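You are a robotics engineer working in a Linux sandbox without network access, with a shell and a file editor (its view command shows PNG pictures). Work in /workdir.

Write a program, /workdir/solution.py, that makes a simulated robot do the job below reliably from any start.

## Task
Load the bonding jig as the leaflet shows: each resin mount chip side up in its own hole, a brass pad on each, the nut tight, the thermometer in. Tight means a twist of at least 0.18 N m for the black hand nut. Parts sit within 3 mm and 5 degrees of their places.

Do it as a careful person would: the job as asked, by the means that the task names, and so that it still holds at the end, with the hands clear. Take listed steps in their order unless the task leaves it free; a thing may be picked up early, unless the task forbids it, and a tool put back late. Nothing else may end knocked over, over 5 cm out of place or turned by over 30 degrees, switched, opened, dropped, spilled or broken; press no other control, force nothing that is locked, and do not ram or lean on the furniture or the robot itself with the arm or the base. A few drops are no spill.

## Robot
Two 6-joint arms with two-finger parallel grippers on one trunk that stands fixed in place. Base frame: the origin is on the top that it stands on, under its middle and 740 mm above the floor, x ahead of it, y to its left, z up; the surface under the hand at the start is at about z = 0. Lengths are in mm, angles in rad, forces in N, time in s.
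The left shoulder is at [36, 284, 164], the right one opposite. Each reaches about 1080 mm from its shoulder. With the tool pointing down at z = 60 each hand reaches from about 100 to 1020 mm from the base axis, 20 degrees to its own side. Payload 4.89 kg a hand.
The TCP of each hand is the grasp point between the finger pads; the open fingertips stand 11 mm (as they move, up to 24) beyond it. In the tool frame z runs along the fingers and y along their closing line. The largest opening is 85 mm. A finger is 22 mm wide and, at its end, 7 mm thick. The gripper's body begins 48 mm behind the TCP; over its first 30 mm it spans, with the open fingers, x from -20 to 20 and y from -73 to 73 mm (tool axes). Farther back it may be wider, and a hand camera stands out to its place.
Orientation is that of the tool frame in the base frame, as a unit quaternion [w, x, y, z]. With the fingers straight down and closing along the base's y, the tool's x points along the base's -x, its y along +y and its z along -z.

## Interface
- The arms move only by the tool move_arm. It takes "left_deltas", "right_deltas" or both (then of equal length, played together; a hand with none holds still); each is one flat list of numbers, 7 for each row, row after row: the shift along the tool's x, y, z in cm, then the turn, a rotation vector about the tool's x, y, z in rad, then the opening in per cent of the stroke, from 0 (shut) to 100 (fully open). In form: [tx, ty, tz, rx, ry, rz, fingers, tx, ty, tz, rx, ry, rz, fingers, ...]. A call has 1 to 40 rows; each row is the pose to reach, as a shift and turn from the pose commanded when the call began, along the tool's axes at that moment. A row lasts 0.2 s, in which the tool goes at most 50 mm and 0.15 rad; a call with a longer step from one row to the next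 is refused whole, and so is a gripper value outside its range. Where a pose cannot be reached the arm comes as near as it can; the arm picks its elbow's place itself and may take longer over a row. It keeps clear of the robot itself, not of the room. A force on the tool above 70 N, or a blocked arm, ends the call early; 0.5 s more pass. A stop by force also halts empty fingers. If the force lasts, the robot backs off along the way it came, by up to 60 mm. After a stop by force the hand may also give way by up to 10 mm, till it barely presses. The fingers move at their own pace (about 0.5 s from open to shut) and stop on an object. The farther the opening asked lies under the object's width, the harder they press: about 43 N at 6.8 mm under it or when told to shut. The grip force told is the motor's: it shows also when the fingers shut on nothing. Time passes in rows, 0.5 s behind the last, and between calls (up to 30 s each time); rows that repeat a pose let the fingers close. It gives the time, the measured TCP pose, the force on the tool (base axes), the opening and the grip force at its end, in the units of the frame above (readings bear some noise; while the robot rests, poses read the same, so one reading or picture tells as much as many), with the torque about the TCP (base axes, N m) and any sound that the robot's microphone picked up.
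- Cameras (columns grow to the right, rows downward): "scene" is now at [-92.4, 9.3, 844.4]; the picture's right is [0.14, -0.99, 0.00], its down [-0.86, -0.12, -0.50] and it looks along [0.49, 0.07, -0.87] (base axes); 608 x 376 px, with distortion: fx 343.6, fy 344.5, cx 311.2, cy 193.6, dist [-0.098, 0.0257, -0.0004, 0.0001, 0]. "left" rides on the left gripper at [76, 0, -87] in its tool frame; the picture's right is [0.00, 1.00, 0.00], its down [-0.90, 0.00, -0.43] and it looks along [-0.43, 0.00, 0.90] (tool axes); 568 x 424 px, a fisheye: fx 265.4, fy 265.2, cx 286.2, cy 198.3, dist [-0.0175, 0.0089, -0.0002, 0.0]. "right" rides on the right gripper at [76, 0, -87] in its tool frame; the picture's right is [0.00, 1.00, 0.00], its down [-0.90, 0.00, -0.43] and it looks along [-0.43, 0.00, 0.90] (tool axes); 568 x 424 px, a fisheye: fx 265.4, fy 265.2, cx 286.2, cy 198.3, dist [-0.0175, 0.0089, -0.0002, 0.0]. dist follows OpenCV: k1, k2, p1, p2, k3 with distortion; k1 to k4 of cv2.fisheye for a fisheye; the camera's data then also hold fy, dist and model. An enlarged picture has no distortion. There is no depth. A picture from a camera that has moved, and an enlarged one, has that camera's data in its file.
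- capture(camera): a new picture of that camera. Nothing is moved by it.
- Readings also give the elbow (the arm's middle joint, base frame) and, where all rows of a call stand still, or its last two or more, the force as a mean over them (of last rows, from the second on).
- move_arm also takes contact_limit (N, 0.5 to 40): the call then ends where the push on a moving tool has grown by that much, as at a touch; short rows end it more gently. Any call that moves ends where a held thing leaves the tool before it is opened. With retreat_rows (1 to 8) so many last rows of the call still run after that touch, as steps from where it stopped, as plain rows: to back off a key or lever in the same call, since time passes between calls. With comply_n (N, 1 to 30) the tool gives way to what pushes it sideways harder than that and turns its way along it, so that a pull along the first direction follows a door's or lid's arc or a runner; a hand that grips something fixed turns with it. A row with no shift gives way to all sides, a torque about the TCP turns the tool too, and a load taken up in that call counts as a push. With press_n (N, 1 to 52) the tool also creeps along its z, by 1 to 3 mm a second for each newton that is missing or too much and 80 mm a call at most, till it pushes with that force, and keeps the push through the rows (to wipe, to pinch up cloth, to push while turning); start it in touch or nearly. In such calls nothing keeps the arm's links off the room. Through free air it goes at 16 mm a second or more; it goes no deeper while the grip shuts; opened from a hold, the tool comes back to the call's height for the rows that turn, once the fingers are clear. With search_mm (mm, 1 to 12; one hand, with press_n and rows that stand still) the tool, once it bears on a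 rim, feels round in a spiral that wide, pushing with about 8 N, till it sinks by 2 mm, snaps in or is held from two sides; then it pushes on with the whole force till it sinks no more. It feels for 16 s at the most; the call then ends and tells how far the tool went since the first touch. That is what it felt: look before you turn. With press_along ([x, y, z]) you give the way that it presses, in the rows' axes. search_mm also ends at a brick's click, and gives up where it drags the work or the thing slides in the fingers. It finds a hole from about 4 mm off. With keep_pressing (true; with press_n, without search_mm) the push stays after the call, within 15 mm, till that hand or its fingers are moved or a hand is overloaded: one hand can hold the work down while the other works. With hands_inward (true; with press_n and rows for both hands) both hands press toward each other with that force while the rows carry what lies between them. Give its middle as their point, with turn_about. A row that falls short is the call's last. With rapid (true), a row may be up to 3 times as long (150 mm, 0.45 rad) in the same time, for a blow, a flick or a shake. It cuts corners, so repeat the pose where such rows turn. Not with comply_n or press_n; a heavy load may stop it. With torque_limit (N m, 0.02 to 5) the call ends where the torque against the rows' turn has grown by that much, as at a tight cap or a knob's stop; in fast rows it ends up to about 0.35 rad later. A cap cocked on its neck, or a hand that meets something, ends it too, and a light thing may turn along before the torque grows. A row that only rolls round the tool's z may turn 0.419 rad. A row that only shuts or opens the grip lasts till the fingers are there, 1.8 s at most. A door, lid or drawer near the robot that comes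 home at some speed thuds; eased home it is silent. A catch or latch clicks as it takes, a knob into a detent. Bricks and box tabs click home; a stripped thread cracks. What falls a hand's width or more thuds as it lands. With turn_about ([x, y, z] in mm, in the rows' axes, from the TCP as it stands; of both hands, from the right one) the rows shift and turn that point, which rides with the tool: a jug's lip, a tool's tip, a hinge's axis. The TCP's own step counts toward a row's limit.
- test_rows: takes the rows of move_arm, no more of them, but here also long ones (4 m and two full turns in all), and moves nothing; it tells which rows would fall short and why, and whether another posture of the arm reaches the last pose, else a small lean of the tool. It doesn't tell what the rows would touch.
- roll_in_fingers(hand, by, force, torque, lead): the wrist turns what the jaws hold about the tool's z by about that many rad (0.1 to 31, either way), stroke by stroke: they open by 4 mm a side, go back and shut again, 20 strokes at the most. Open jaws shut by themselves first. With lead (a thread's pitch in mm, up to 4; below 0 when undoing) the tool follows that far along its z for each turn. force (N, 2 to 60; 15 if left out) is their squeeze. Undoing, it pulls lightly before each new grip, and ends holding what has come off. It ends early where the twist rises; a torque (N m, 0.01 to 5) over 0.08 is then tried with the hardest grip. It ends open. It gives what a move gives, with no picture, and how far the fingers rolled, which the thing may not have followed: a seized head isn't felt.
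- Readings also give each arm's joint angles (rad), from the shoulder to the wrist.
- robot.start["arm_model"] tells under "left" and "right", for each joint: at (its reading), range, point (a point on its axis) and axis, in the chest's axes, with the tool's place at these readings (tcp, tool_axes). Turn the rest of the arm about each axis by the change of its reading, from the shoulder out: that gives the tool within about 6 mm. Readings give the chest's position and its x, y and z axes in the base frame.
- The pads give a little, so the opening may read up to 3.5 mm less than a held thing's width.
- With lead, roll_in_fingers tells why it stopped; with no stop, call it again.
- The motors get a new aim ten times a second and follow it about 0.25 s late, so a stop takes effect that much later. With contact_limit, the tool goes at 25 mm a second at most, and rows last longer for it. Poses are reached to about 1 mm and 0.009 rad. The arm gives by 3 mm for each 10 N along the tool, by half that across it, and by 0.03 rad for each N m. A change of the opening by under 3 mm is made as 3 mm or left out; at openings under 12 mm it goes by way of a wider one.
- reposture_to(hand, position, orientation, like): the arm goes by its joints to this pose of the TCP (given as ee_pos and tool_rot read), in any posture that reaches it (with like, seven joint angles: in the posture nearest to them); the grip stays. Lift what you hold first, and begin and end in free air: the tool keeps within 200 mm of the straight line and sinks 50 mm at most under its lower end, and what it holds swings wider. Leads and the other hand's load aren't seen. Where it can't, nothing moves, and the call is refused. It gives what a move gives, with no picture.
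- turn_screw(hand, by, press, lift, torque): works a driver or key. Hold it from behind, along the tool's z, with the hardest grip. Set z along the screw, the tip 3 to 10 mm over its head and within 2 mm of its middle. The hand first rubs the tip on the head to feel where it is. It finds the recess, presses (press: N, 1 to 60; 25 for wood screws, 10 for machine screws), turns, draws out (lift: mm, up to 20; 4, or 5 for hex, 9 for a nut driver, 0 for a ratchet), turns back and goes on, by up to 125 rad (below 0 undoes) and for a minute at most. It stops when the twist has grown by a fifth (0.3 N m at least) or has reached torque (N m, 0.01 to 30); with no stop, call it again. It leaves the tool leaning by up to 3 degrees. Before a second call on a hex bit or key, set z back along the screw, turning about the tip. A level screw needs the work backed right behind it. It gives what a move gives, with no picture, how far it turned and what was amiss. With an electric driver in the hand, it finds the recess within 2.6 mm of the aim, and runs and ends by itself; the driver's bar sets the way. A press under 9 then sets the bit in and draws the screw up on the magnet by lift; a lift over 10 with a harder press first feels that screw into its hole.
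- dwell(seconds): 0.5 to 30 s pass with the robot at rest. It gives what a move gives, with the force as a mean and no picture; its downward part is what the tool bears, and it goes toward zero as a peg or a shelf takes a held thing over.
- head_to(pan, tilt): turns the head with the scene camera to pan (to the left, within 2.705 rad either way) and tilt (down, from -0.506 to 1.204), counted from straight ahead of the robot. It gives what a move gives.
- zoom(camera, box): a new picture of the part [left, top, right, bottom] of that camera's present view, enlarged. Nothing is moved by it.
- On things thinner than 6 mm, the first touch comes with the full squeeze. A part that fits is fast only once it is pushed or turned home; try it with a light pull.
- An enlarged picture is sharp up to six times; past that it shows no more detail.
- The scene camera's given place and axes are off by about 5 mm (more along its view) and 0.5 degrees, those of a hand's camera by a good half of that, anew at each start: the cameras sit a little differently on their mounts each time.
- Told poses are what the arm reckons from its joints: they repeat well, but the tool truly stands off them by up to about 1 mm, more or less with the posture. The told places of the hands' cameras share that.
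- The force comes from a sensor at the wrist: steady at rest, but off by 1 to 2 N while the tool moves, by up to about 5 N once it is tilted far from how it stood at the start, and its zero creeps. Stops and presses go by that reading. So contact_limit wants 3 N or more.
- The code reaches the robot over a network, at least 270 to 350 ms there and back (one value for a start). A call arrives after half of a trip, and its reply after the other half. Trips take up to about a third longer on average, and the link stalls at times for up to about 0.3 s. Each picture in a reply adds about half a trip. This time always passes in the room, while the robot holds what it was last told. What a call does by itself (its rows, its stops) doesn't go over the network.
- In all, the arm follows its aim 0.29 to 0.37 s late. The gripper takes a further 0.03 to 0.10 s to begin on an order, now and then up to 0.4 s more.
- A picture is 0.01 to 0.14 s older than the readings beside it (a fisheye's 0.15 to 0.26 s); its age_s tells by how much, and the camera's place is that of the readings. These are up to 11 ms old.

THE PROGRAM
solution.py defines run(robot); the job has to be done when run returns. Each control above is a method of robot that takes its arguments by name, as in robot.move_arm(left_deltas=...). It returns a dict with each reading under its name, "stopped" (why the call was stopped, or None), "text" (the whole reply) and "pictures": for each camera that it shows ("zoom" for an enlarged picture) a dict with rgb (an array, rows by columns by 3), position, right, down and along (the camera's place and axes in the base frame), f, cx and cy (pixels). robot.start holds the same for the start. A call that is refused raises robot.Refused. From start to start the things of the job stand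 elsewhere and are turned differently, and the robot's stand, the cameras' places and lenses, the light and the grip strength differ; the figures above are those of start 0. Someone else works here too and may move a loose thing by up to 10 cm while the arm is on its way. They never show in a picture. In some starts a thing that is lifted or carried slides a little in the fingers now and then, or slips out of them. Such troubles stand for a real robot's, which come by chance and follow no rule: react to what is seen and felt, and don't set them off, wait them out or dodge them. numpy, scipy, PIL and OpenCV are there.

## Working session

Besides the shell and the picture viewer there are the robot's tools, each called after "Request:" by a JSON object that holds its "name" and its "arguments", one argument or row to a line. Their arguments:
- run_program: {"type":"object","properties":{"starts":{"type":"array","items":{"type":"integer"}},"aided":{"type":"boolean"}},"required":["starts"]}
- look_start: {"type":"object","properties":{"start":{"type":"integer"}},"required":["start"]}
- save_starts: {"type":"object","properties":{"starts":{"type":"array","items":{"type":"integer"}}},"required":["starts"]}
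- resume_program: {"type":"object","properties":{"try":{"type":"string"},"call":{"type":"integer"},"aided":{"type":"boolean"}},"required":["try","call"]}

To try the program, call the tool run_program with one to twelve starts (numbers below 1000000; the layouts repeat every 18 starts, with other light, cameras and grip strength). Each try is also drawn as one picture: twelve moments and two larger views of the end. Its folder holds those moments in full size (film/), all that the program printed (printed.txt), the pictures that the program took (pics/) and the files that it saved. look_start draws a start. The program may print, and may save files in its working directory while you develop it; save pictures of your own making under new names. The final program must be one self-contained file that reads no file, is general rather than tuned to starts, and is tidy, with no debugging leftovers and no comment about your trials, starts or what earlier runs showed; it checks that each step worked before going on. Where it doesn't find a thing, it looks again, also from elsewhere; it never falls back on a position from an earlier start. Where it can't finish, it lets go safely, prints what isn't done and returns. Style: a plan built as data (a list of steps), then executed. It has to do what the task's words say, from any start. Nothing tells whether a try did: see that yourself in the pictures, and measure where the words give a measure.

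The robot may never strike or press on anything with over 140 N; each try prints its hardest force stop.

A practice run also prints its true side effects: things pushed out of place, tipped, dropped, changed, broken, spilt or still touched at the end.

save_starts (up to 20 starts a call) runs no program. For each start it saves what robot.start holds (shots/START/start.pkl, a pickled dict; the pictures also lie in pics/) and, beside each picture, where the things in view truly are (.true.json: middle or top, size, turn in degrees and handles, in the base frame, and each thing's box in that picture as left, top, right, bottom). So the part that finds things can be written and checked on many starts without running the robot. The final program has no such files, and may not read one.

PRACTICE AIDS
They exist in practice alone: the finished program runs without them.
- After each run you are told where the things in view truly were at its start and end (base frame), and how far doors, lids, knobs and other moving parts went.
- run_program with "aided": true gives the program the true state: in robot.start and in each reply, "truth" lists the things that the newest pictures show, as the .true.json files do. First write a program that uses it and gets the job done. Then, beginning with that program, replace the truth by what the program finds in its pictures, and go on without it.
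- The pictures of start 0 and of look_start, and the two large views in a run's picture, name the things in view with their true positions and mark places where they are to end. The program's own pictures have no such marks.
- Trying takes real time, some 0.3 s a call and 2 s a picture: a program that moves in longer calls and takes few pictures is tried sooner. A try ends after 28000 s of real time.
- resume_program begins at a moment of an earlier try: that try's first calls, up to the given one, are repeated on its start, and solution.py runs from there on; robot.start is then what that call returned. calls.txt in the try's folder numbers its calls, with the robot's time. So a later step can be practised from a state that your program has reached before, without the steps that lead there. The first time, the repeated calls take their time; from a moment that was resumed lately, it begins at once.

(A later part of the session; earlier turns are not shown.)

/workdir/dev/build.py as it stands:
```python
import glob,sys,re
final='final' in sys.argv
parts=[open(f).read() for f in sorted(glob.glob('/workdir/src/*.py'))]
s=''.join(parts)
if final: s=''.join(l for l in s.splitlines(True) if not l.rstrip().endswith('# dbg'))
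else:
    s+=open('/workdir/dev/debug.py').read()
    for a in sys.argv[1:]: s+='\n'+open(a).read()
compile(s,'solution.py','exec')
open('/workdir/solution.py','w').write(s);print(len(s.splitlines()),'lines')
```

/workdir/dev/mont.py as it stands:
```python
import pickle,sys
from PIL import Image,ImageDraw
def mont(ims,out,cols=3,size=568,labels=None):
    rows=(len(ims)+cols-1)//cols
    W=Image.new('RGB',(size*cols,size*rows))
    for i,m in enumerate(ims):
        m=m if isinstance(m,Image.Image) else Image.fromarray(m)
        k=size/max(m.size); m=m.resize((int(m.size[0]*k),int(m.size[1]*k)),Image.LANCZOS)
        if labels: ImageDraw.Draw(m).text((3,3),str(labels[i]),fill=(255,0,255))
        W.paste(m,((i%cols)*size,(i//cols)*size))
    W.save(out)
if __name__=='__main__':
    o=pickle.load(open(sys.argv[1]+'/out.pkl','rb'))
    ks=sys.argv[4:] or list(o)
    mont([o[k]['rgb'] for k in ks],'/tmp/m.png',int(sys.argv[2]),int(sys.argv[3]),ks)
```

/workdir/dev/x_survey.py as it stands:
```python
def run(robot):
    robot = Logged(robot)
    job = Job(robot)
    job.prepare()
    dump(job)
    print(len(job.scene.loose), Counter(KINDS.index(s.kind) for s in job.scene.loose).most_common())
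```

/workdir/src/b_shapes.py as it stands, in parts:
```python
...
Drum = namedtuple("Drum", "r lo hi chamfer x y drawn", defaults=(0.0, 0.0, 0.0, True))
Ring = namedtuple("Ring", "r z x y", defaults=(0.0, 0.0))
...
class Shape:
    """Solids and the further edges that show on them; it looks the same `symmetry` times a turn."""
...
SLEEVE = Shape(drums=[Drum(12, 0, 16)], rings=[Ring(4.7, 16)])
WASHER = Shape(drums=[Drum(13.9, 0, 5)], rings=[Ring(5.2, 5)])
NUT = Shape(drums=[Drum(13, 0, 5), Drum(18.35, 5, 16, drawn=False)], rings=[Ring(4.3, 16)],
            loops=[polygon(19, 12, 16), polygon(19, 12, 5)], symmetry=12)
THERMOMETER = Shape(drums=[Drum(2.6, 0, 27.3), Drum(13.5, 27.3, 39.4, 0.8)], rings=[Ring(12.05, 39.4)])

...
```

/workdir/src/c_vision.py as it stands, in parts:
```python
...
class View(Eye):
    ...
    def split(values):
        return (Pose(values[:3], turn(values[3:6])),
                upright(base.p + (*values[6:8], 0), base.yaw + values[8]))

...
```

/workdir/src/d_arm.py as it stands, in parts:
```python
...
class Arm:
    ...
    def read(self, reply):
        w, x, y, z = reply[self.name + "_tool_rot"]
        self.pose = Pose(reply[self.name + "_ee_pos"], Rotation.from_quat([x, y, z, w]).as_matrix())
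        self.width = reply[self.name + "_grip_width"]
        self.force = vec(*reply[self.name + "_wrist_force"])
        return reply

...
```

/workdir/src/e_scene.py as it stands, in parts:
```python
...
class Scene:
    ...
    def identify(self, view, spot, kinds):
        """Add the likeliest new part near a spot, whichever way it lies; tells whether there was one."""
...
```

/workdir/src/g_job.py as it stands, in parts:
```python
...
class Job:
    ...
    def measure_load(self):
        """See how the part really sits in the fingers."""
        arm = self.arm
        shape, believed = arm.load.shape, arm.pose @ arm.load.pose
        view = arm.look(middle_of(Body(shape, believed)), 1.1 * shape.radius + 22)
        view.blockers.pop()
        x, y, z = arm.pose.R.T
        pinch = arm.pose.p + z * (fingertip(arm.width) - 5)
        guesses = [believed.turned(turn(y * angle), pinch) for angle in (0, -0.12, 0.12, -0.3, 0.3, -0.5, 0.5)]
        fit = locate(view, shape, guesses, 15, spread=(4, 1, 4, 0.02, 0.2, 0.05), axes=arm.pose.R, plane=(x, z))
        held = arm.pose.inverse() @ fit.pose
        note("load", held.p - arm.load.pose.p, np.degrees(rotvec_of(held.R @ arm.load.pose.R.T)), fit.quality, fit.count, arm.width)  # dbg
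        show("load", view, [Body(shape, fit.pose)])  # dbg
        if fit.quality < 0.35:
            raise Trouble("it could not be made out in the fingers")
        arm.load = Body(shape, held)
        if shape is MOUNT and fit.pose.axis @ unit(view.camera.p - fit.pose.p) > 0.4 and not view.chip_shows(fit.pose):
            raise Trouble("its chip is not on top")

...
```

```bash
cd /workdir && python - <<'E'
p='src/b_shapes.py';s=open(p).read()
s=s.replace("THERMOMETER = Shape(drums=[Drum(2.6, 0, 27.3), Drum(13.5, 27.3, 39.4, 0.8)], rings=[Ring(12.05, 39.4)])","THERMOMETER = Shape(drums=[Drum(2.6, 0, 27.3), Drum(13.5, 27.3, 38.4), Drum(12.05, 38.4, 39.4, drawn=False)],\n                    rings=[Ring(12.05, 39.4)])")
s=s.replace("Drum(13.9, 0, 5)","Drum(13.8, 0, 5)")
open(p,'w').write(s)
p='src/g_job.py';s=open(p).read()
s=s.replace("spread=(4, 1, 4, 0.02, 0.2, 0.05)","spread=(4, 1, 4, 0.03, 0.2, 0.05)")
open(p,'w').write(s)
E
python dev/build.py dev/x_survey.py
```

```text
1704 lines
```

Request:
{"name": "run_program", "arguments": {
  "starts": [9,13]
}}

```text
start 9: the program ran to its end; ended at 124 s after 55 calls; force stops 0; side effects: none; picture: runs/013_start9/film.png
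truly, at the start (base frame, mm): bonding jig base middle [390.0, 120.0, 58.0], turned -90.0 degrees; white locating disc middle [455.0, 405.0, 21.0], turned -90.0 degrees; red resin mount middle [273.0, 351.0, 18.0], turned -97.0 degrees; black resin mount middle [350.0, 445.0, 18.0], turned -90.0 degrees; yellow resin mount middle [287.0, 295.0, 18.0], turned -90.0 degrees; green resin mount middle [350.0, 295.0, 18.0], turned -90.0 degrees; orange resin mount middle [350.0, 370.0, 18.0], turned -90.0 degrees; blue resin mount middle [277.0, 482.0, 18.0], turned 28.0 degrees; brass pressure pad middle [359.0, -59.0, 23.0], turned -91.0 degrees; brass pressure pad middle [359.0, -134.0, 23.0], turned -91.0 degrees; brass pressure pad middle [375.0, -246.0, 23.0], turned -53.0 degrees; brass pressure pad middle [291.0, -58.0, 23.0], turned -91.0 degrees; brass pressure pad middle [291.0, -133.0, 23.0], turned -91.0 degrees; brass pressure pad middle [290.0, -208.0, 23.0], turned -91.0 degrees; pressure plate middle [470.0, -73.0, 19.0], turned -91.0 degrees; red buffer sleeve middle [509.0, -180.0, 16.0], turned -91.0 degrees
truly, at the end (base frame, mm): bonding jig base middle [390.0, 120.0, 58.0], turned -90.0 degrees; white locating disc middle [455.0, 405.0, 21.0], turned -90.0 degrees; red resin mount middle [273.0, 351.0, 18.0], turned -97.0 degrees; black resin mount middle [350.0, 445.0, 18.0], turned -90.0 degrees; yellow resin mount middle [287.0, 295.0, 18.0], turned -90.0 degrees; green resin mount middle [350.0, 295.0, 18.0], turned -90.0 degrees; orange resin mount middle [350.0, 370.0, 18.0], turned -90.0 degrees; blue resin mount middle [277.0, 482.0, 18.0], turned 28.0 degrees; brass pressure pad middle [359.0, -59.0, 23.0], turned -91.0 degrees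; brass pressure pad middle [359.0, -134.0, 23.0], turned -91.0 degrees; brass pressure pad middle [375.0, -246.0, 23.0], turned -53.0 degrees; brass pressure pad middle [291.0, -58.0, 23.0], turned -91.0 degrees; brass pressure pad middle [291.0, -133.0, 23.0], turned -91.0 degrees; brass pressure pad middle [290.0, -208.0, 23.0], turned -91.0 degrees; pressure plate middle [470.0, -73.0, 19.0], turned -91.0 degrees; red buffer sleeve middle [509.0, -180.0, 16.0], turned -91.0 degrees
19 [(2, 7), (3, 6), (1, 1), (4, 1), (6, 1), (5, 1), (0, 1), (8, 1)]

start 13: the program ran to its end; ended at 137 s after 63 calls; force stops 0; side effects: none; picture: runs/013_start13/film.png
truly, at the start (base frame, mm): bonding jig base middle [340.0, 20.0, 58.0], turned -90.0 degrees; white locating disc middle [405.0, 305.0, 21.0], turned -90.0 degrees; red resin mount middle [237.0, 270.0, 18.0], turned -90.0 degrees; black resin mount middle [300.0, 345.0, 18.0], turned -90.0 degrees; yellow resin mount middle [237.0, 195.0, 18.0], turned -90.0 degrees; green resin mount middle [300.0, 195.0, 18.0], turned -90.0 degrees; orange resin mount middle [293.0, 278.0, 18.0], turned -85.0 degrees; blue resin mount middle [237.0, 345.0, 18.0], turned -90.0 degrees; brass pressure pad middle [311.0, -172.0, 23.0], turned -90.0 degrees; brass pressure pad middle [311.0, -247.0, 23.0], turned -90.0 degrees; brass pressure pad middle [311.0, -322.0, 23.0], turned -90.0 degrees; brass pressure pad middle [243.0, -172.0, 23.0], turned -90.0 degrees; brass pressure pad middle [243.0, -247.0, 23.0], turned -90.0 degrees; brass pressure pad middle [241.0, -307.0, 23.0], turned 13.0 degrees; pressure plate middle [422.0, -185.0, 19.0], turned -90.0 degrees; red buffer sleeve middle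 [361.0, -366.0, 16.0], turned 39.0 degrees
truly, at the end (base frame, mm): bonding jig base middle [340.0, 20.0, 58.0], turned -90.0 degrees; white locating disc middle [405.0, 305.0, 21.0], turned -90.0 degrees; red resin mount middle [237.0, 270.0, 18.0], turned -90.0 degrees; black resin mount middle [300.0, 345.0, 18.0], turned -90.0 degrees; yellow resin mount middle [237.0, 195.0, 18.0], turned -90.0 degrees; green resin mount middle [300.0, 195.0, 18.0], turned -90.0 degrees; orange resin mount middle [293.0, 278.0, 18.0], turned -85.0 degrees; blue resin mount middle [237.0, 345.0, 18.0], turned -90.0 degrees; brass pressure pad middle [311.0, -172.0, 23.0], turned -90.0 degrees; brass pressure pad middle [311.0, -247.0, 23.0], turned -90.0 degrees; brass pressure pad middle [311.0, -322.0, 23.0], turned -90.0 degrees; brass pressure pad middle [243.0, -172.0, 23.0], turned -90.0 degrees; brass pressure pad middle [243.0, -247.0, 23.0], turned -90.0 degrees; brass pressure pad middle [241.0, -307.0, 23.0], turned 13.0 degrees; pressure plate middle [422.0, -185.0, 19.0], turned -90.0 degrees; red buffer sleeve middle [361.0, -366.0, 16.0], turned 39.0 degrees
20 [(3, 7), (2, 6), (5, 2), (1, 1), (6, 1), (4, 1), (0, 1), (8, 1)]
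```

```bash
cd /workdir; for s in 9 13; do grep -E "identify |calibrated|spot" runs/013_start$s/log.txt | grep -v pic | cut -c13-150 | awk '/spot/{printf "%s ",$0;next}{print}' | sed 's/  */ /g' | cut -c1-170; done; cat > dev/mi.py <<'E'
"""python dev/mi.py RUNDIR... : crops of all identify pictures."""
import sys,glob,cv2
sys.path.insert(0,'/workdir/dev')
from mont import mont
fs=[f for r in sys.argv[1:] for f in sorted(glob.glob(f'/workdir/runs/{r}/dbg/*identify.jpg'))]
mont([cv2.imread(f)[70:-70,70:-70,::-1].copy() for f in fs],'/tmp/m.png',10,190,[f.split('/')[-1][:3] for f in fs])
E
python dev/mi.py 013_start9 013_start13
```

```text
 35 calibrated right [0.11,1.34,1.86] [-2.09,-2.18,-0.59] [390.24,119.73,0] 0.002 ((0.830 [-0.10,-0.02,0.22]) (0.810 [0.05,0.11,-0.08]) (
 46 identify ()
 48 identify ((1 0 0.710) (1 0 0.710))
 49 spot [294.24,-203.27,18] 0.730 51 identify ((3 1 0.860) (3 169 0.450) (6 12 0.410) (2 37 0.290))
 51 spot [302.24,-63.27,18] 0.698 54 identify ((3 1 0.850) (3 162 0.530) (2 37 0.390) (6 11 0.340))
 55 spot [302.24,-135.27,18] 0.644 58 identify ((3 0 0.760) (3 177 0.670) (6 4 0.450) (2 37 0.330))
 58 spot [378.24,-239.27,18] 0.618 61 identify ((3 1 0.760) (3 172 0.400) (6 14 0.310) (8 9 0.280))
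 61 spot [366.24,-63.27,18] 0.580 65 identify ((3 179 0.710) (3 0 0.710) (6 1 0.460) (6 14 0.380))
 65 spot [506.24,-183.27,18] 0.526 68 identify ((4 0 0.860) (6 119 0.420) (4 61 0.400) (8 10 0.310))
 68 spot [370.24,-135.27,18] 0.508 71 identify ((3 179 0.820) (3 0 0.770) (6 1 0.470) (6 7 0.460))
 71 spot [442.24,-171.27,18] 0.456 74 identify ((6 0 0.780) (6 22 0.580) (3 159 0.410) (3 3 0.310))
 74 spot [262.24,-143.27,18] 0.379 78 identify ((3 162 0.490) (6 21 0.300) (5 9 0.250) (5 15 0.230))
 78 spot [498.24,-231.27,18] 0.372 81 identify ((5 0 0.680) (5 27 0.480) (4 17 0.410) (7 5 0.410))
 81 spot [262.24,-107.27,18] 0.312 84 identify ((5 35 0.270) (5 0 0.240) (3 124 0.230) (8 0 0.230))
 84 spot [326.24,-147.27,18] 0.206 87 identify ((5 29 0.290) (3 136 0.270) (2 26 0.210) (7 26 0.160))
 87 spot [262.24,-171.27,18] 0.164 90 identify ((5 36 0.260) (8 0 0.250) (4 85 0.230) (2 91 0.190))
 90 spot [438.24,12.73,10] 0.139 92 identify ((6 110 0.370) (4 66 0.330) (7 66 0.280) (5 29 0.210))
 121 calibrated left [1.16,-0.53,-3.50] [-2.75,0.76,-0.28] [390.00,120.00,0] -0.006 ((0.800 [0.02,0.09,0.15]) (0.890 [0.07,0.02,0.09]) (0.
 129 identify ((0 0 0.870) (0 0 0.870))
 129 spot [354.00,371.00,18] 0.628 131 identify ((2 0 0.720) (2 11 0.610) (7 6 0.340) (5 7 0.310))
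 131 spot [346.00,447.00,18] 0.602 134 identify ((2 0 0.780) (2 12 0.750) (8 10 0.370) (5 11 0.350))
 134 spot [294.00,299.00,18] 0.585 137 identify ((2 0 0.840) (2 15 0.680) (5 16 0.470) (7 17 0.380))
 137 spot [278.00,355.00,18] 0.575 140 identify ((2 0 0.780) (2 20 0.590) (7 10 0.350) (4 86 0.320))
 140 spot [358.00,299.00,18] 0.568 143 identify ((2 0 0.900) (2 24 0.660) (5 13 0.450) (5 16 0.430))
 143 spot [454.00,279.00,18] 0.486 146 identify ((8 1 0.850) (4 90 0.340) (5 35 0.150) (7 24 0.140))
 146 spot [282.00,483.00,18] 0.465 149 identify ((2 0 0.780) (2 25 0.480) (5 5 0.360) (7 13 0.340))
 149 spot [482.00,567.00,10] 0.436 152 identify ((2 125 0.430) (6 56 0.400) (7 56 0.340) (4 89 0.310))
 152 spot [258.00,383.00,18] 0.371 154 identify ((5 24 0.300) (6 7 0.290) (3 156 0.260) (5 0 0.240))
 155 spot [258.00,331.00,18] 0.170 157 identify ((2 0 0.780) (2 17 0.630) (7 10 0.350) (4 82 0.320))
 157 spot [458.00,299.00,18] 0.162 160 identify ((8 1 0.910) (4 90 0.350) (4 0 0.210) (5 30 0.160))
 160 spot [338.00,355.00,18] 0.139 163 identify ((2 0 0.700) (2 9 0.560) (7 6 0.340) (3 151 0.290))
 163 spot [338.00,427.00,18] 0.137 165 identify ((2 0 0.770) (2 0 0.760) (8 4 0.430) (7 12 0.350))
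 165 spot [290.00,319.00,18] 0.135 168 identify ((2 1 0.710) (2 16 0.510) (4 77 0.370) (7 17 0.350))
 35 calibrated right [-2.26,-0.12,-3.43] [1.44,-0.94,0.06] [340.12,20.66,0] -0.005 ((0.830 [-0.07,-0.03,0.00]) (0.820 [0.07,0.09,-0.12]) 
 47 identify ()
 49 identify ((1 0 0.750) (1 0 0.750))
 49 spot [252.12,-178.34,18] 0.700 52 identify ((3 0 0.740) (3 178 0.600) (2 37 0.390) (6 12 0.380))
 52 spot [312.12,-242.34,18] 0.693 55 identify ((3 0 0.810) (3 177 0.790) (6 2 0.510) (2 37 0.350))
 55 spot [252.12,-242.34,18] 0.660 59 identify ((3 0 0.800) (3 173 0.570) (6 4 0.480) (2 35 0.380))
 59 spot [316.12,-174.34,18] 0.658 62 identify ((3 0 0.720) (3 179 0.710) (6 9 0.430) (6 12 0.430))
 62 spot [244.12,-302.34,18] 0.576 66 identify ((3 1 0.710) (3 171 0.440) (6 10 0.420) (8 6 0.300))
 66 spot [316.12,-314.34,18] 0.485 69 identify ((3 0 0.590) (3 170 0.410) (6 12 0.390) (5 22 0.310))
 69 spot [372.12,-286.34,18] 0.429 73 identify ((6 0 0.800) (6 20 0.590) (3 160 0.400) (3 0 0.180))
 73 spot [448.12,-346.34,18] 0.317 76 identify ((5 0 0.670) (5 30 0.490) (7 29 0.430) (7 6 0.370))
 76 spot [212.12,-258.34,18] 0.301 79 identify ((3 165 0.440) (5 41 0.230) (2 92 0.230) (3 0 0.220))
 79 spot [212.12,-258.34,18] 0.299 83 identify ((3 162 0.370) (8 4 0.290) (7 0 0.250) (3 0 0.230))
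 83 spot [364.12,-358.34,18] 0.299 86 identify ((4 0 0.800) (4 22 0.470) (5 30 0.320) (5 13 0.270))
 86 spot [388.12,-90.34,10] 0.278 89 identify ((6 66 0.390) (4 66 0.380) (7 67 0.190) (7 0 0.160))
 89 spot [216.12,-218.34,18] 0.275 92 identify ((5 42 0.300) (8 0 0.260) (3 121 0.230) (5 0 0.190))
 92 spot [316.12,-218.34,18] 0.197 96 identify ((3 170 0.560) (6 5 0.530) (6 12 0.390) (5 48 0.390))
 96 spot [280.12,-162.34,18] 0.184 99 identify ((3 159 0.590) (5 32 0.210) (6 34 0.210) (2 33 0.210))
 99 spot [112.12,-390.34,10] 0.182 101 identify ((7 120 0.310))
 101 spot [276.12,-194.34,18] 0.152 104 identify ((2 16 0.210) (5 28 0.200) (3 155 0.190) (4 84 0.140))
 104 spot [276.12,-262.34,18] 0.145 107 identify ((3 156 0.380) (3 0 0.150) (7 29 0.140) (4 89 0.140))
 107 spot [220.12,-178.34,18] 0.132 110 identify ((3 0 0.730) (2 37 0.410) (3 178 0.350) (8 6 0.280))
 138 calibrated left [-0.46,-0.60,-4.03] [-1.44,0.09,0.30] [339.69,20.07,0] 0.000 ((0.820 [0.07,0.03,-0.01]) (0.810 [-0.00,-0.06,-0.01]) (
 146 identify ((0 0 0.840) (0 0 0.840))
 146 spot [303.69,343.07,18] 0.719 149 identify ((2 0 0.650) (2 22 0.530) (8 11 0.360) (7 13 0.350))
 149 spot [299.69,279.07,18] 0.705 151 identify ((2 0 0.660) (2 13 0.470) (7 1 0.340) (7 32 0.310))
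 151 spot [243.69,271.07,18] 0.661 154 identify ((2 0 0.870) (2 0 0.860) (5 17 0.440) (5 7 0.360))
 155 spot [243.69,343.07,18] 0.650 158 identify ((2 0 0.740) (2 19 0.530) (5 16 0.350) (5 4 0.330))
 158 spot [307.69,199.07,18] 0.648 161 identify ((2 0 0.860) (2 0 0.860) (5 25 0.440) (7 15 0.370))
 161 spot [243.69,195.07,18] 0.605 164 identify ((2 0 0.720) (2 13 0.640) (5 17 0.430) (5 1 0.420))
 164 spot [403.69,179.07,18] 0.533 167 identify ((8 1 0.860) (4 90 0.320) (4 0 0.180) (5 30 0.120))
 167 spot [179.69,355.07,10] 0.360 170 identify ((5 0 0.650) (5 37 0.590) (7 6 0.450) (7 18 0.410))
 170 spot [203.69,259.07,18] 0.274 173 identify ((5 26 0.240) (5 0 0.240) (8 0 0.210) (4 0 0.200))
 173 spot [207.69,319.07,18] 0.229 176 identify ((2 46 0.230) (5 41 0.220) (8 4 0.210) (5 0 0.200))
 176 spot [407.69,199.07,18] 0.196 178 identify ((8 1 0.840) (4 90 0.330) (4 0 0.190) (5 17 0.170))
 178 spot [311.69,311.07,18] 0.193 181 identify ((3 157 0.190) (7 91 0.160) (4 86 0.130) (6 90 0.130))
 182 spot [267.69,259.07,18] 0.179 185 identify ((2 0 0.610) (5 0 0.290) (5 23 0.250) (7 23 0.210))
 185 spot [203.69,287.07,18] 0.178 188 identify ((5 39 0.280) (8 0 0.270) (4 0 0.200) (6 66 0.190))
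 188 spot [431.69,111.07,10] 0.151 191 identify ((4 68 0.410) (6 67 0.320) (2 116 0.270) (7 115 0.180))
 191 spot [159.69,307.07,10] 0.143 194 identify ((3 149 0.240) (7 90 0.220) (6 24 0.190) (4 89 0.180))
 194 spot [279.69,311.07,18] 0.134 196 identify ((5 23 0.280) (3 151 0.270) (7 29 0.220) (5 0 0.220))
```

View /tmp/m.png

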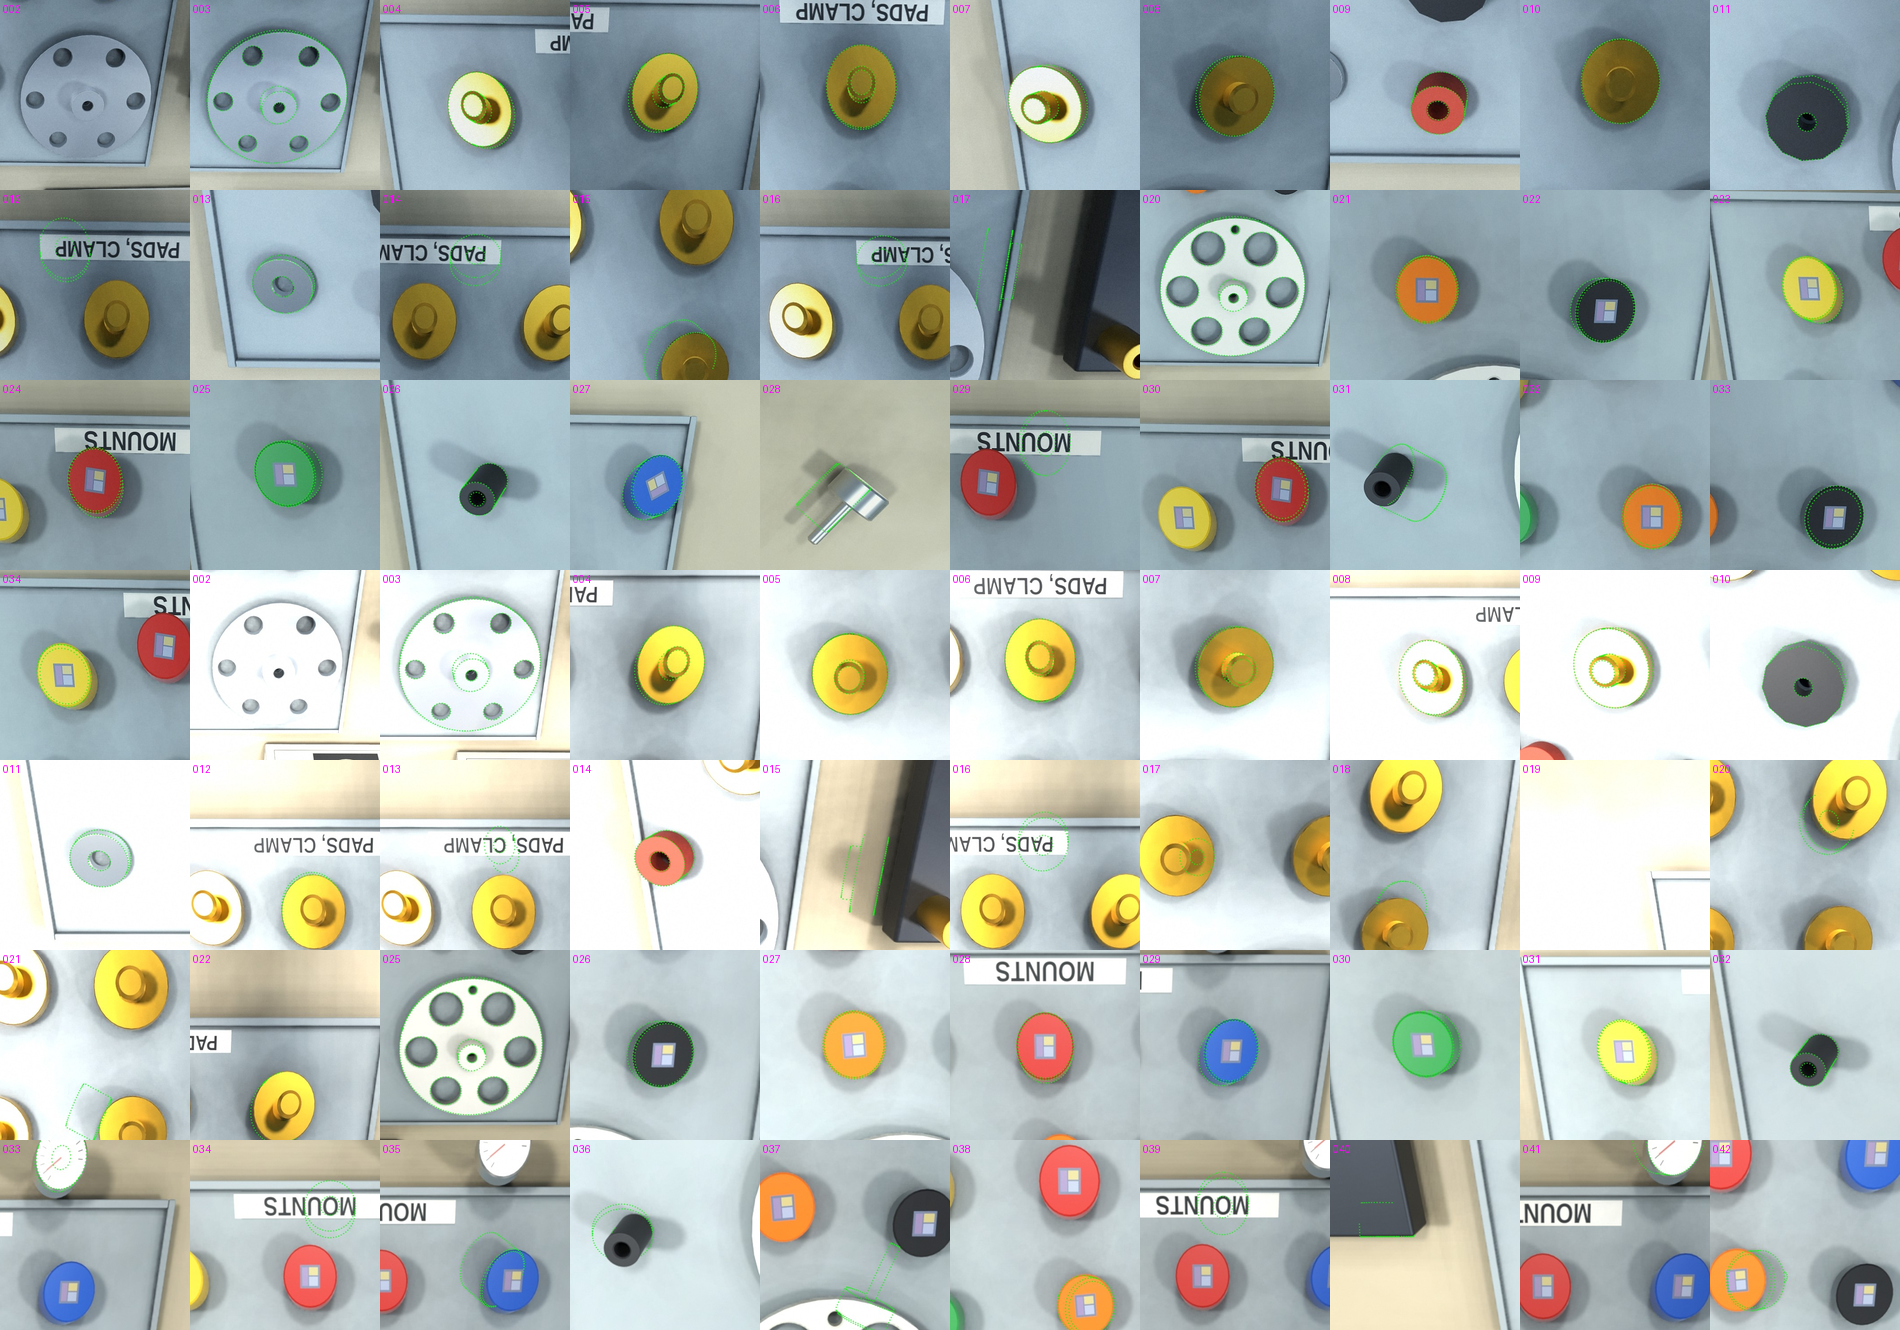

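```bash
cd /workdir; ls; ls src dev runs; wc -l src/*.py
```

```text
dev
pics
runs
shots
solution.py
src
start0
dev:
build.py
debug.py
dims.py
dims2.py
leaf.py
lib.py
m.py
meas.py
mi.py
mont.py
p1.py
p2.py
p3.py
p4.py
p5.py
probe_lib.py
reach.py
resume.py
s010_260.pkl
t_base.py
t_dims3.py
t_plan.py
t_small.py
t_spot.py
t_survey0.py
t_survey1.py
x_survey.py

runs:
002_start0
003_start0
003_start3
004_start0
005_start0
006_start1
006_start11
006_start12
006_start13
006_start14
006_start16
006_start3
006_start4
006_start5
006_start7
006_start8
006_start9
007_start0
008_start0
009_start0
010_start0
011_start0
012_start0
013_start13
013_start9

src:
a_head.py
b_shapes.py
c_vision.py
d_arm.py
e_scene.py
f_grasp.py
g_job.py
  114 src/a_head.py
  220 src/b_shapes.py
  300 src/c_vision.py
  203 src/d_arm.py
  259 src/e_scene.py
   69 src/f_grasp.py
  438 src/g_job.py
 1603 total
```

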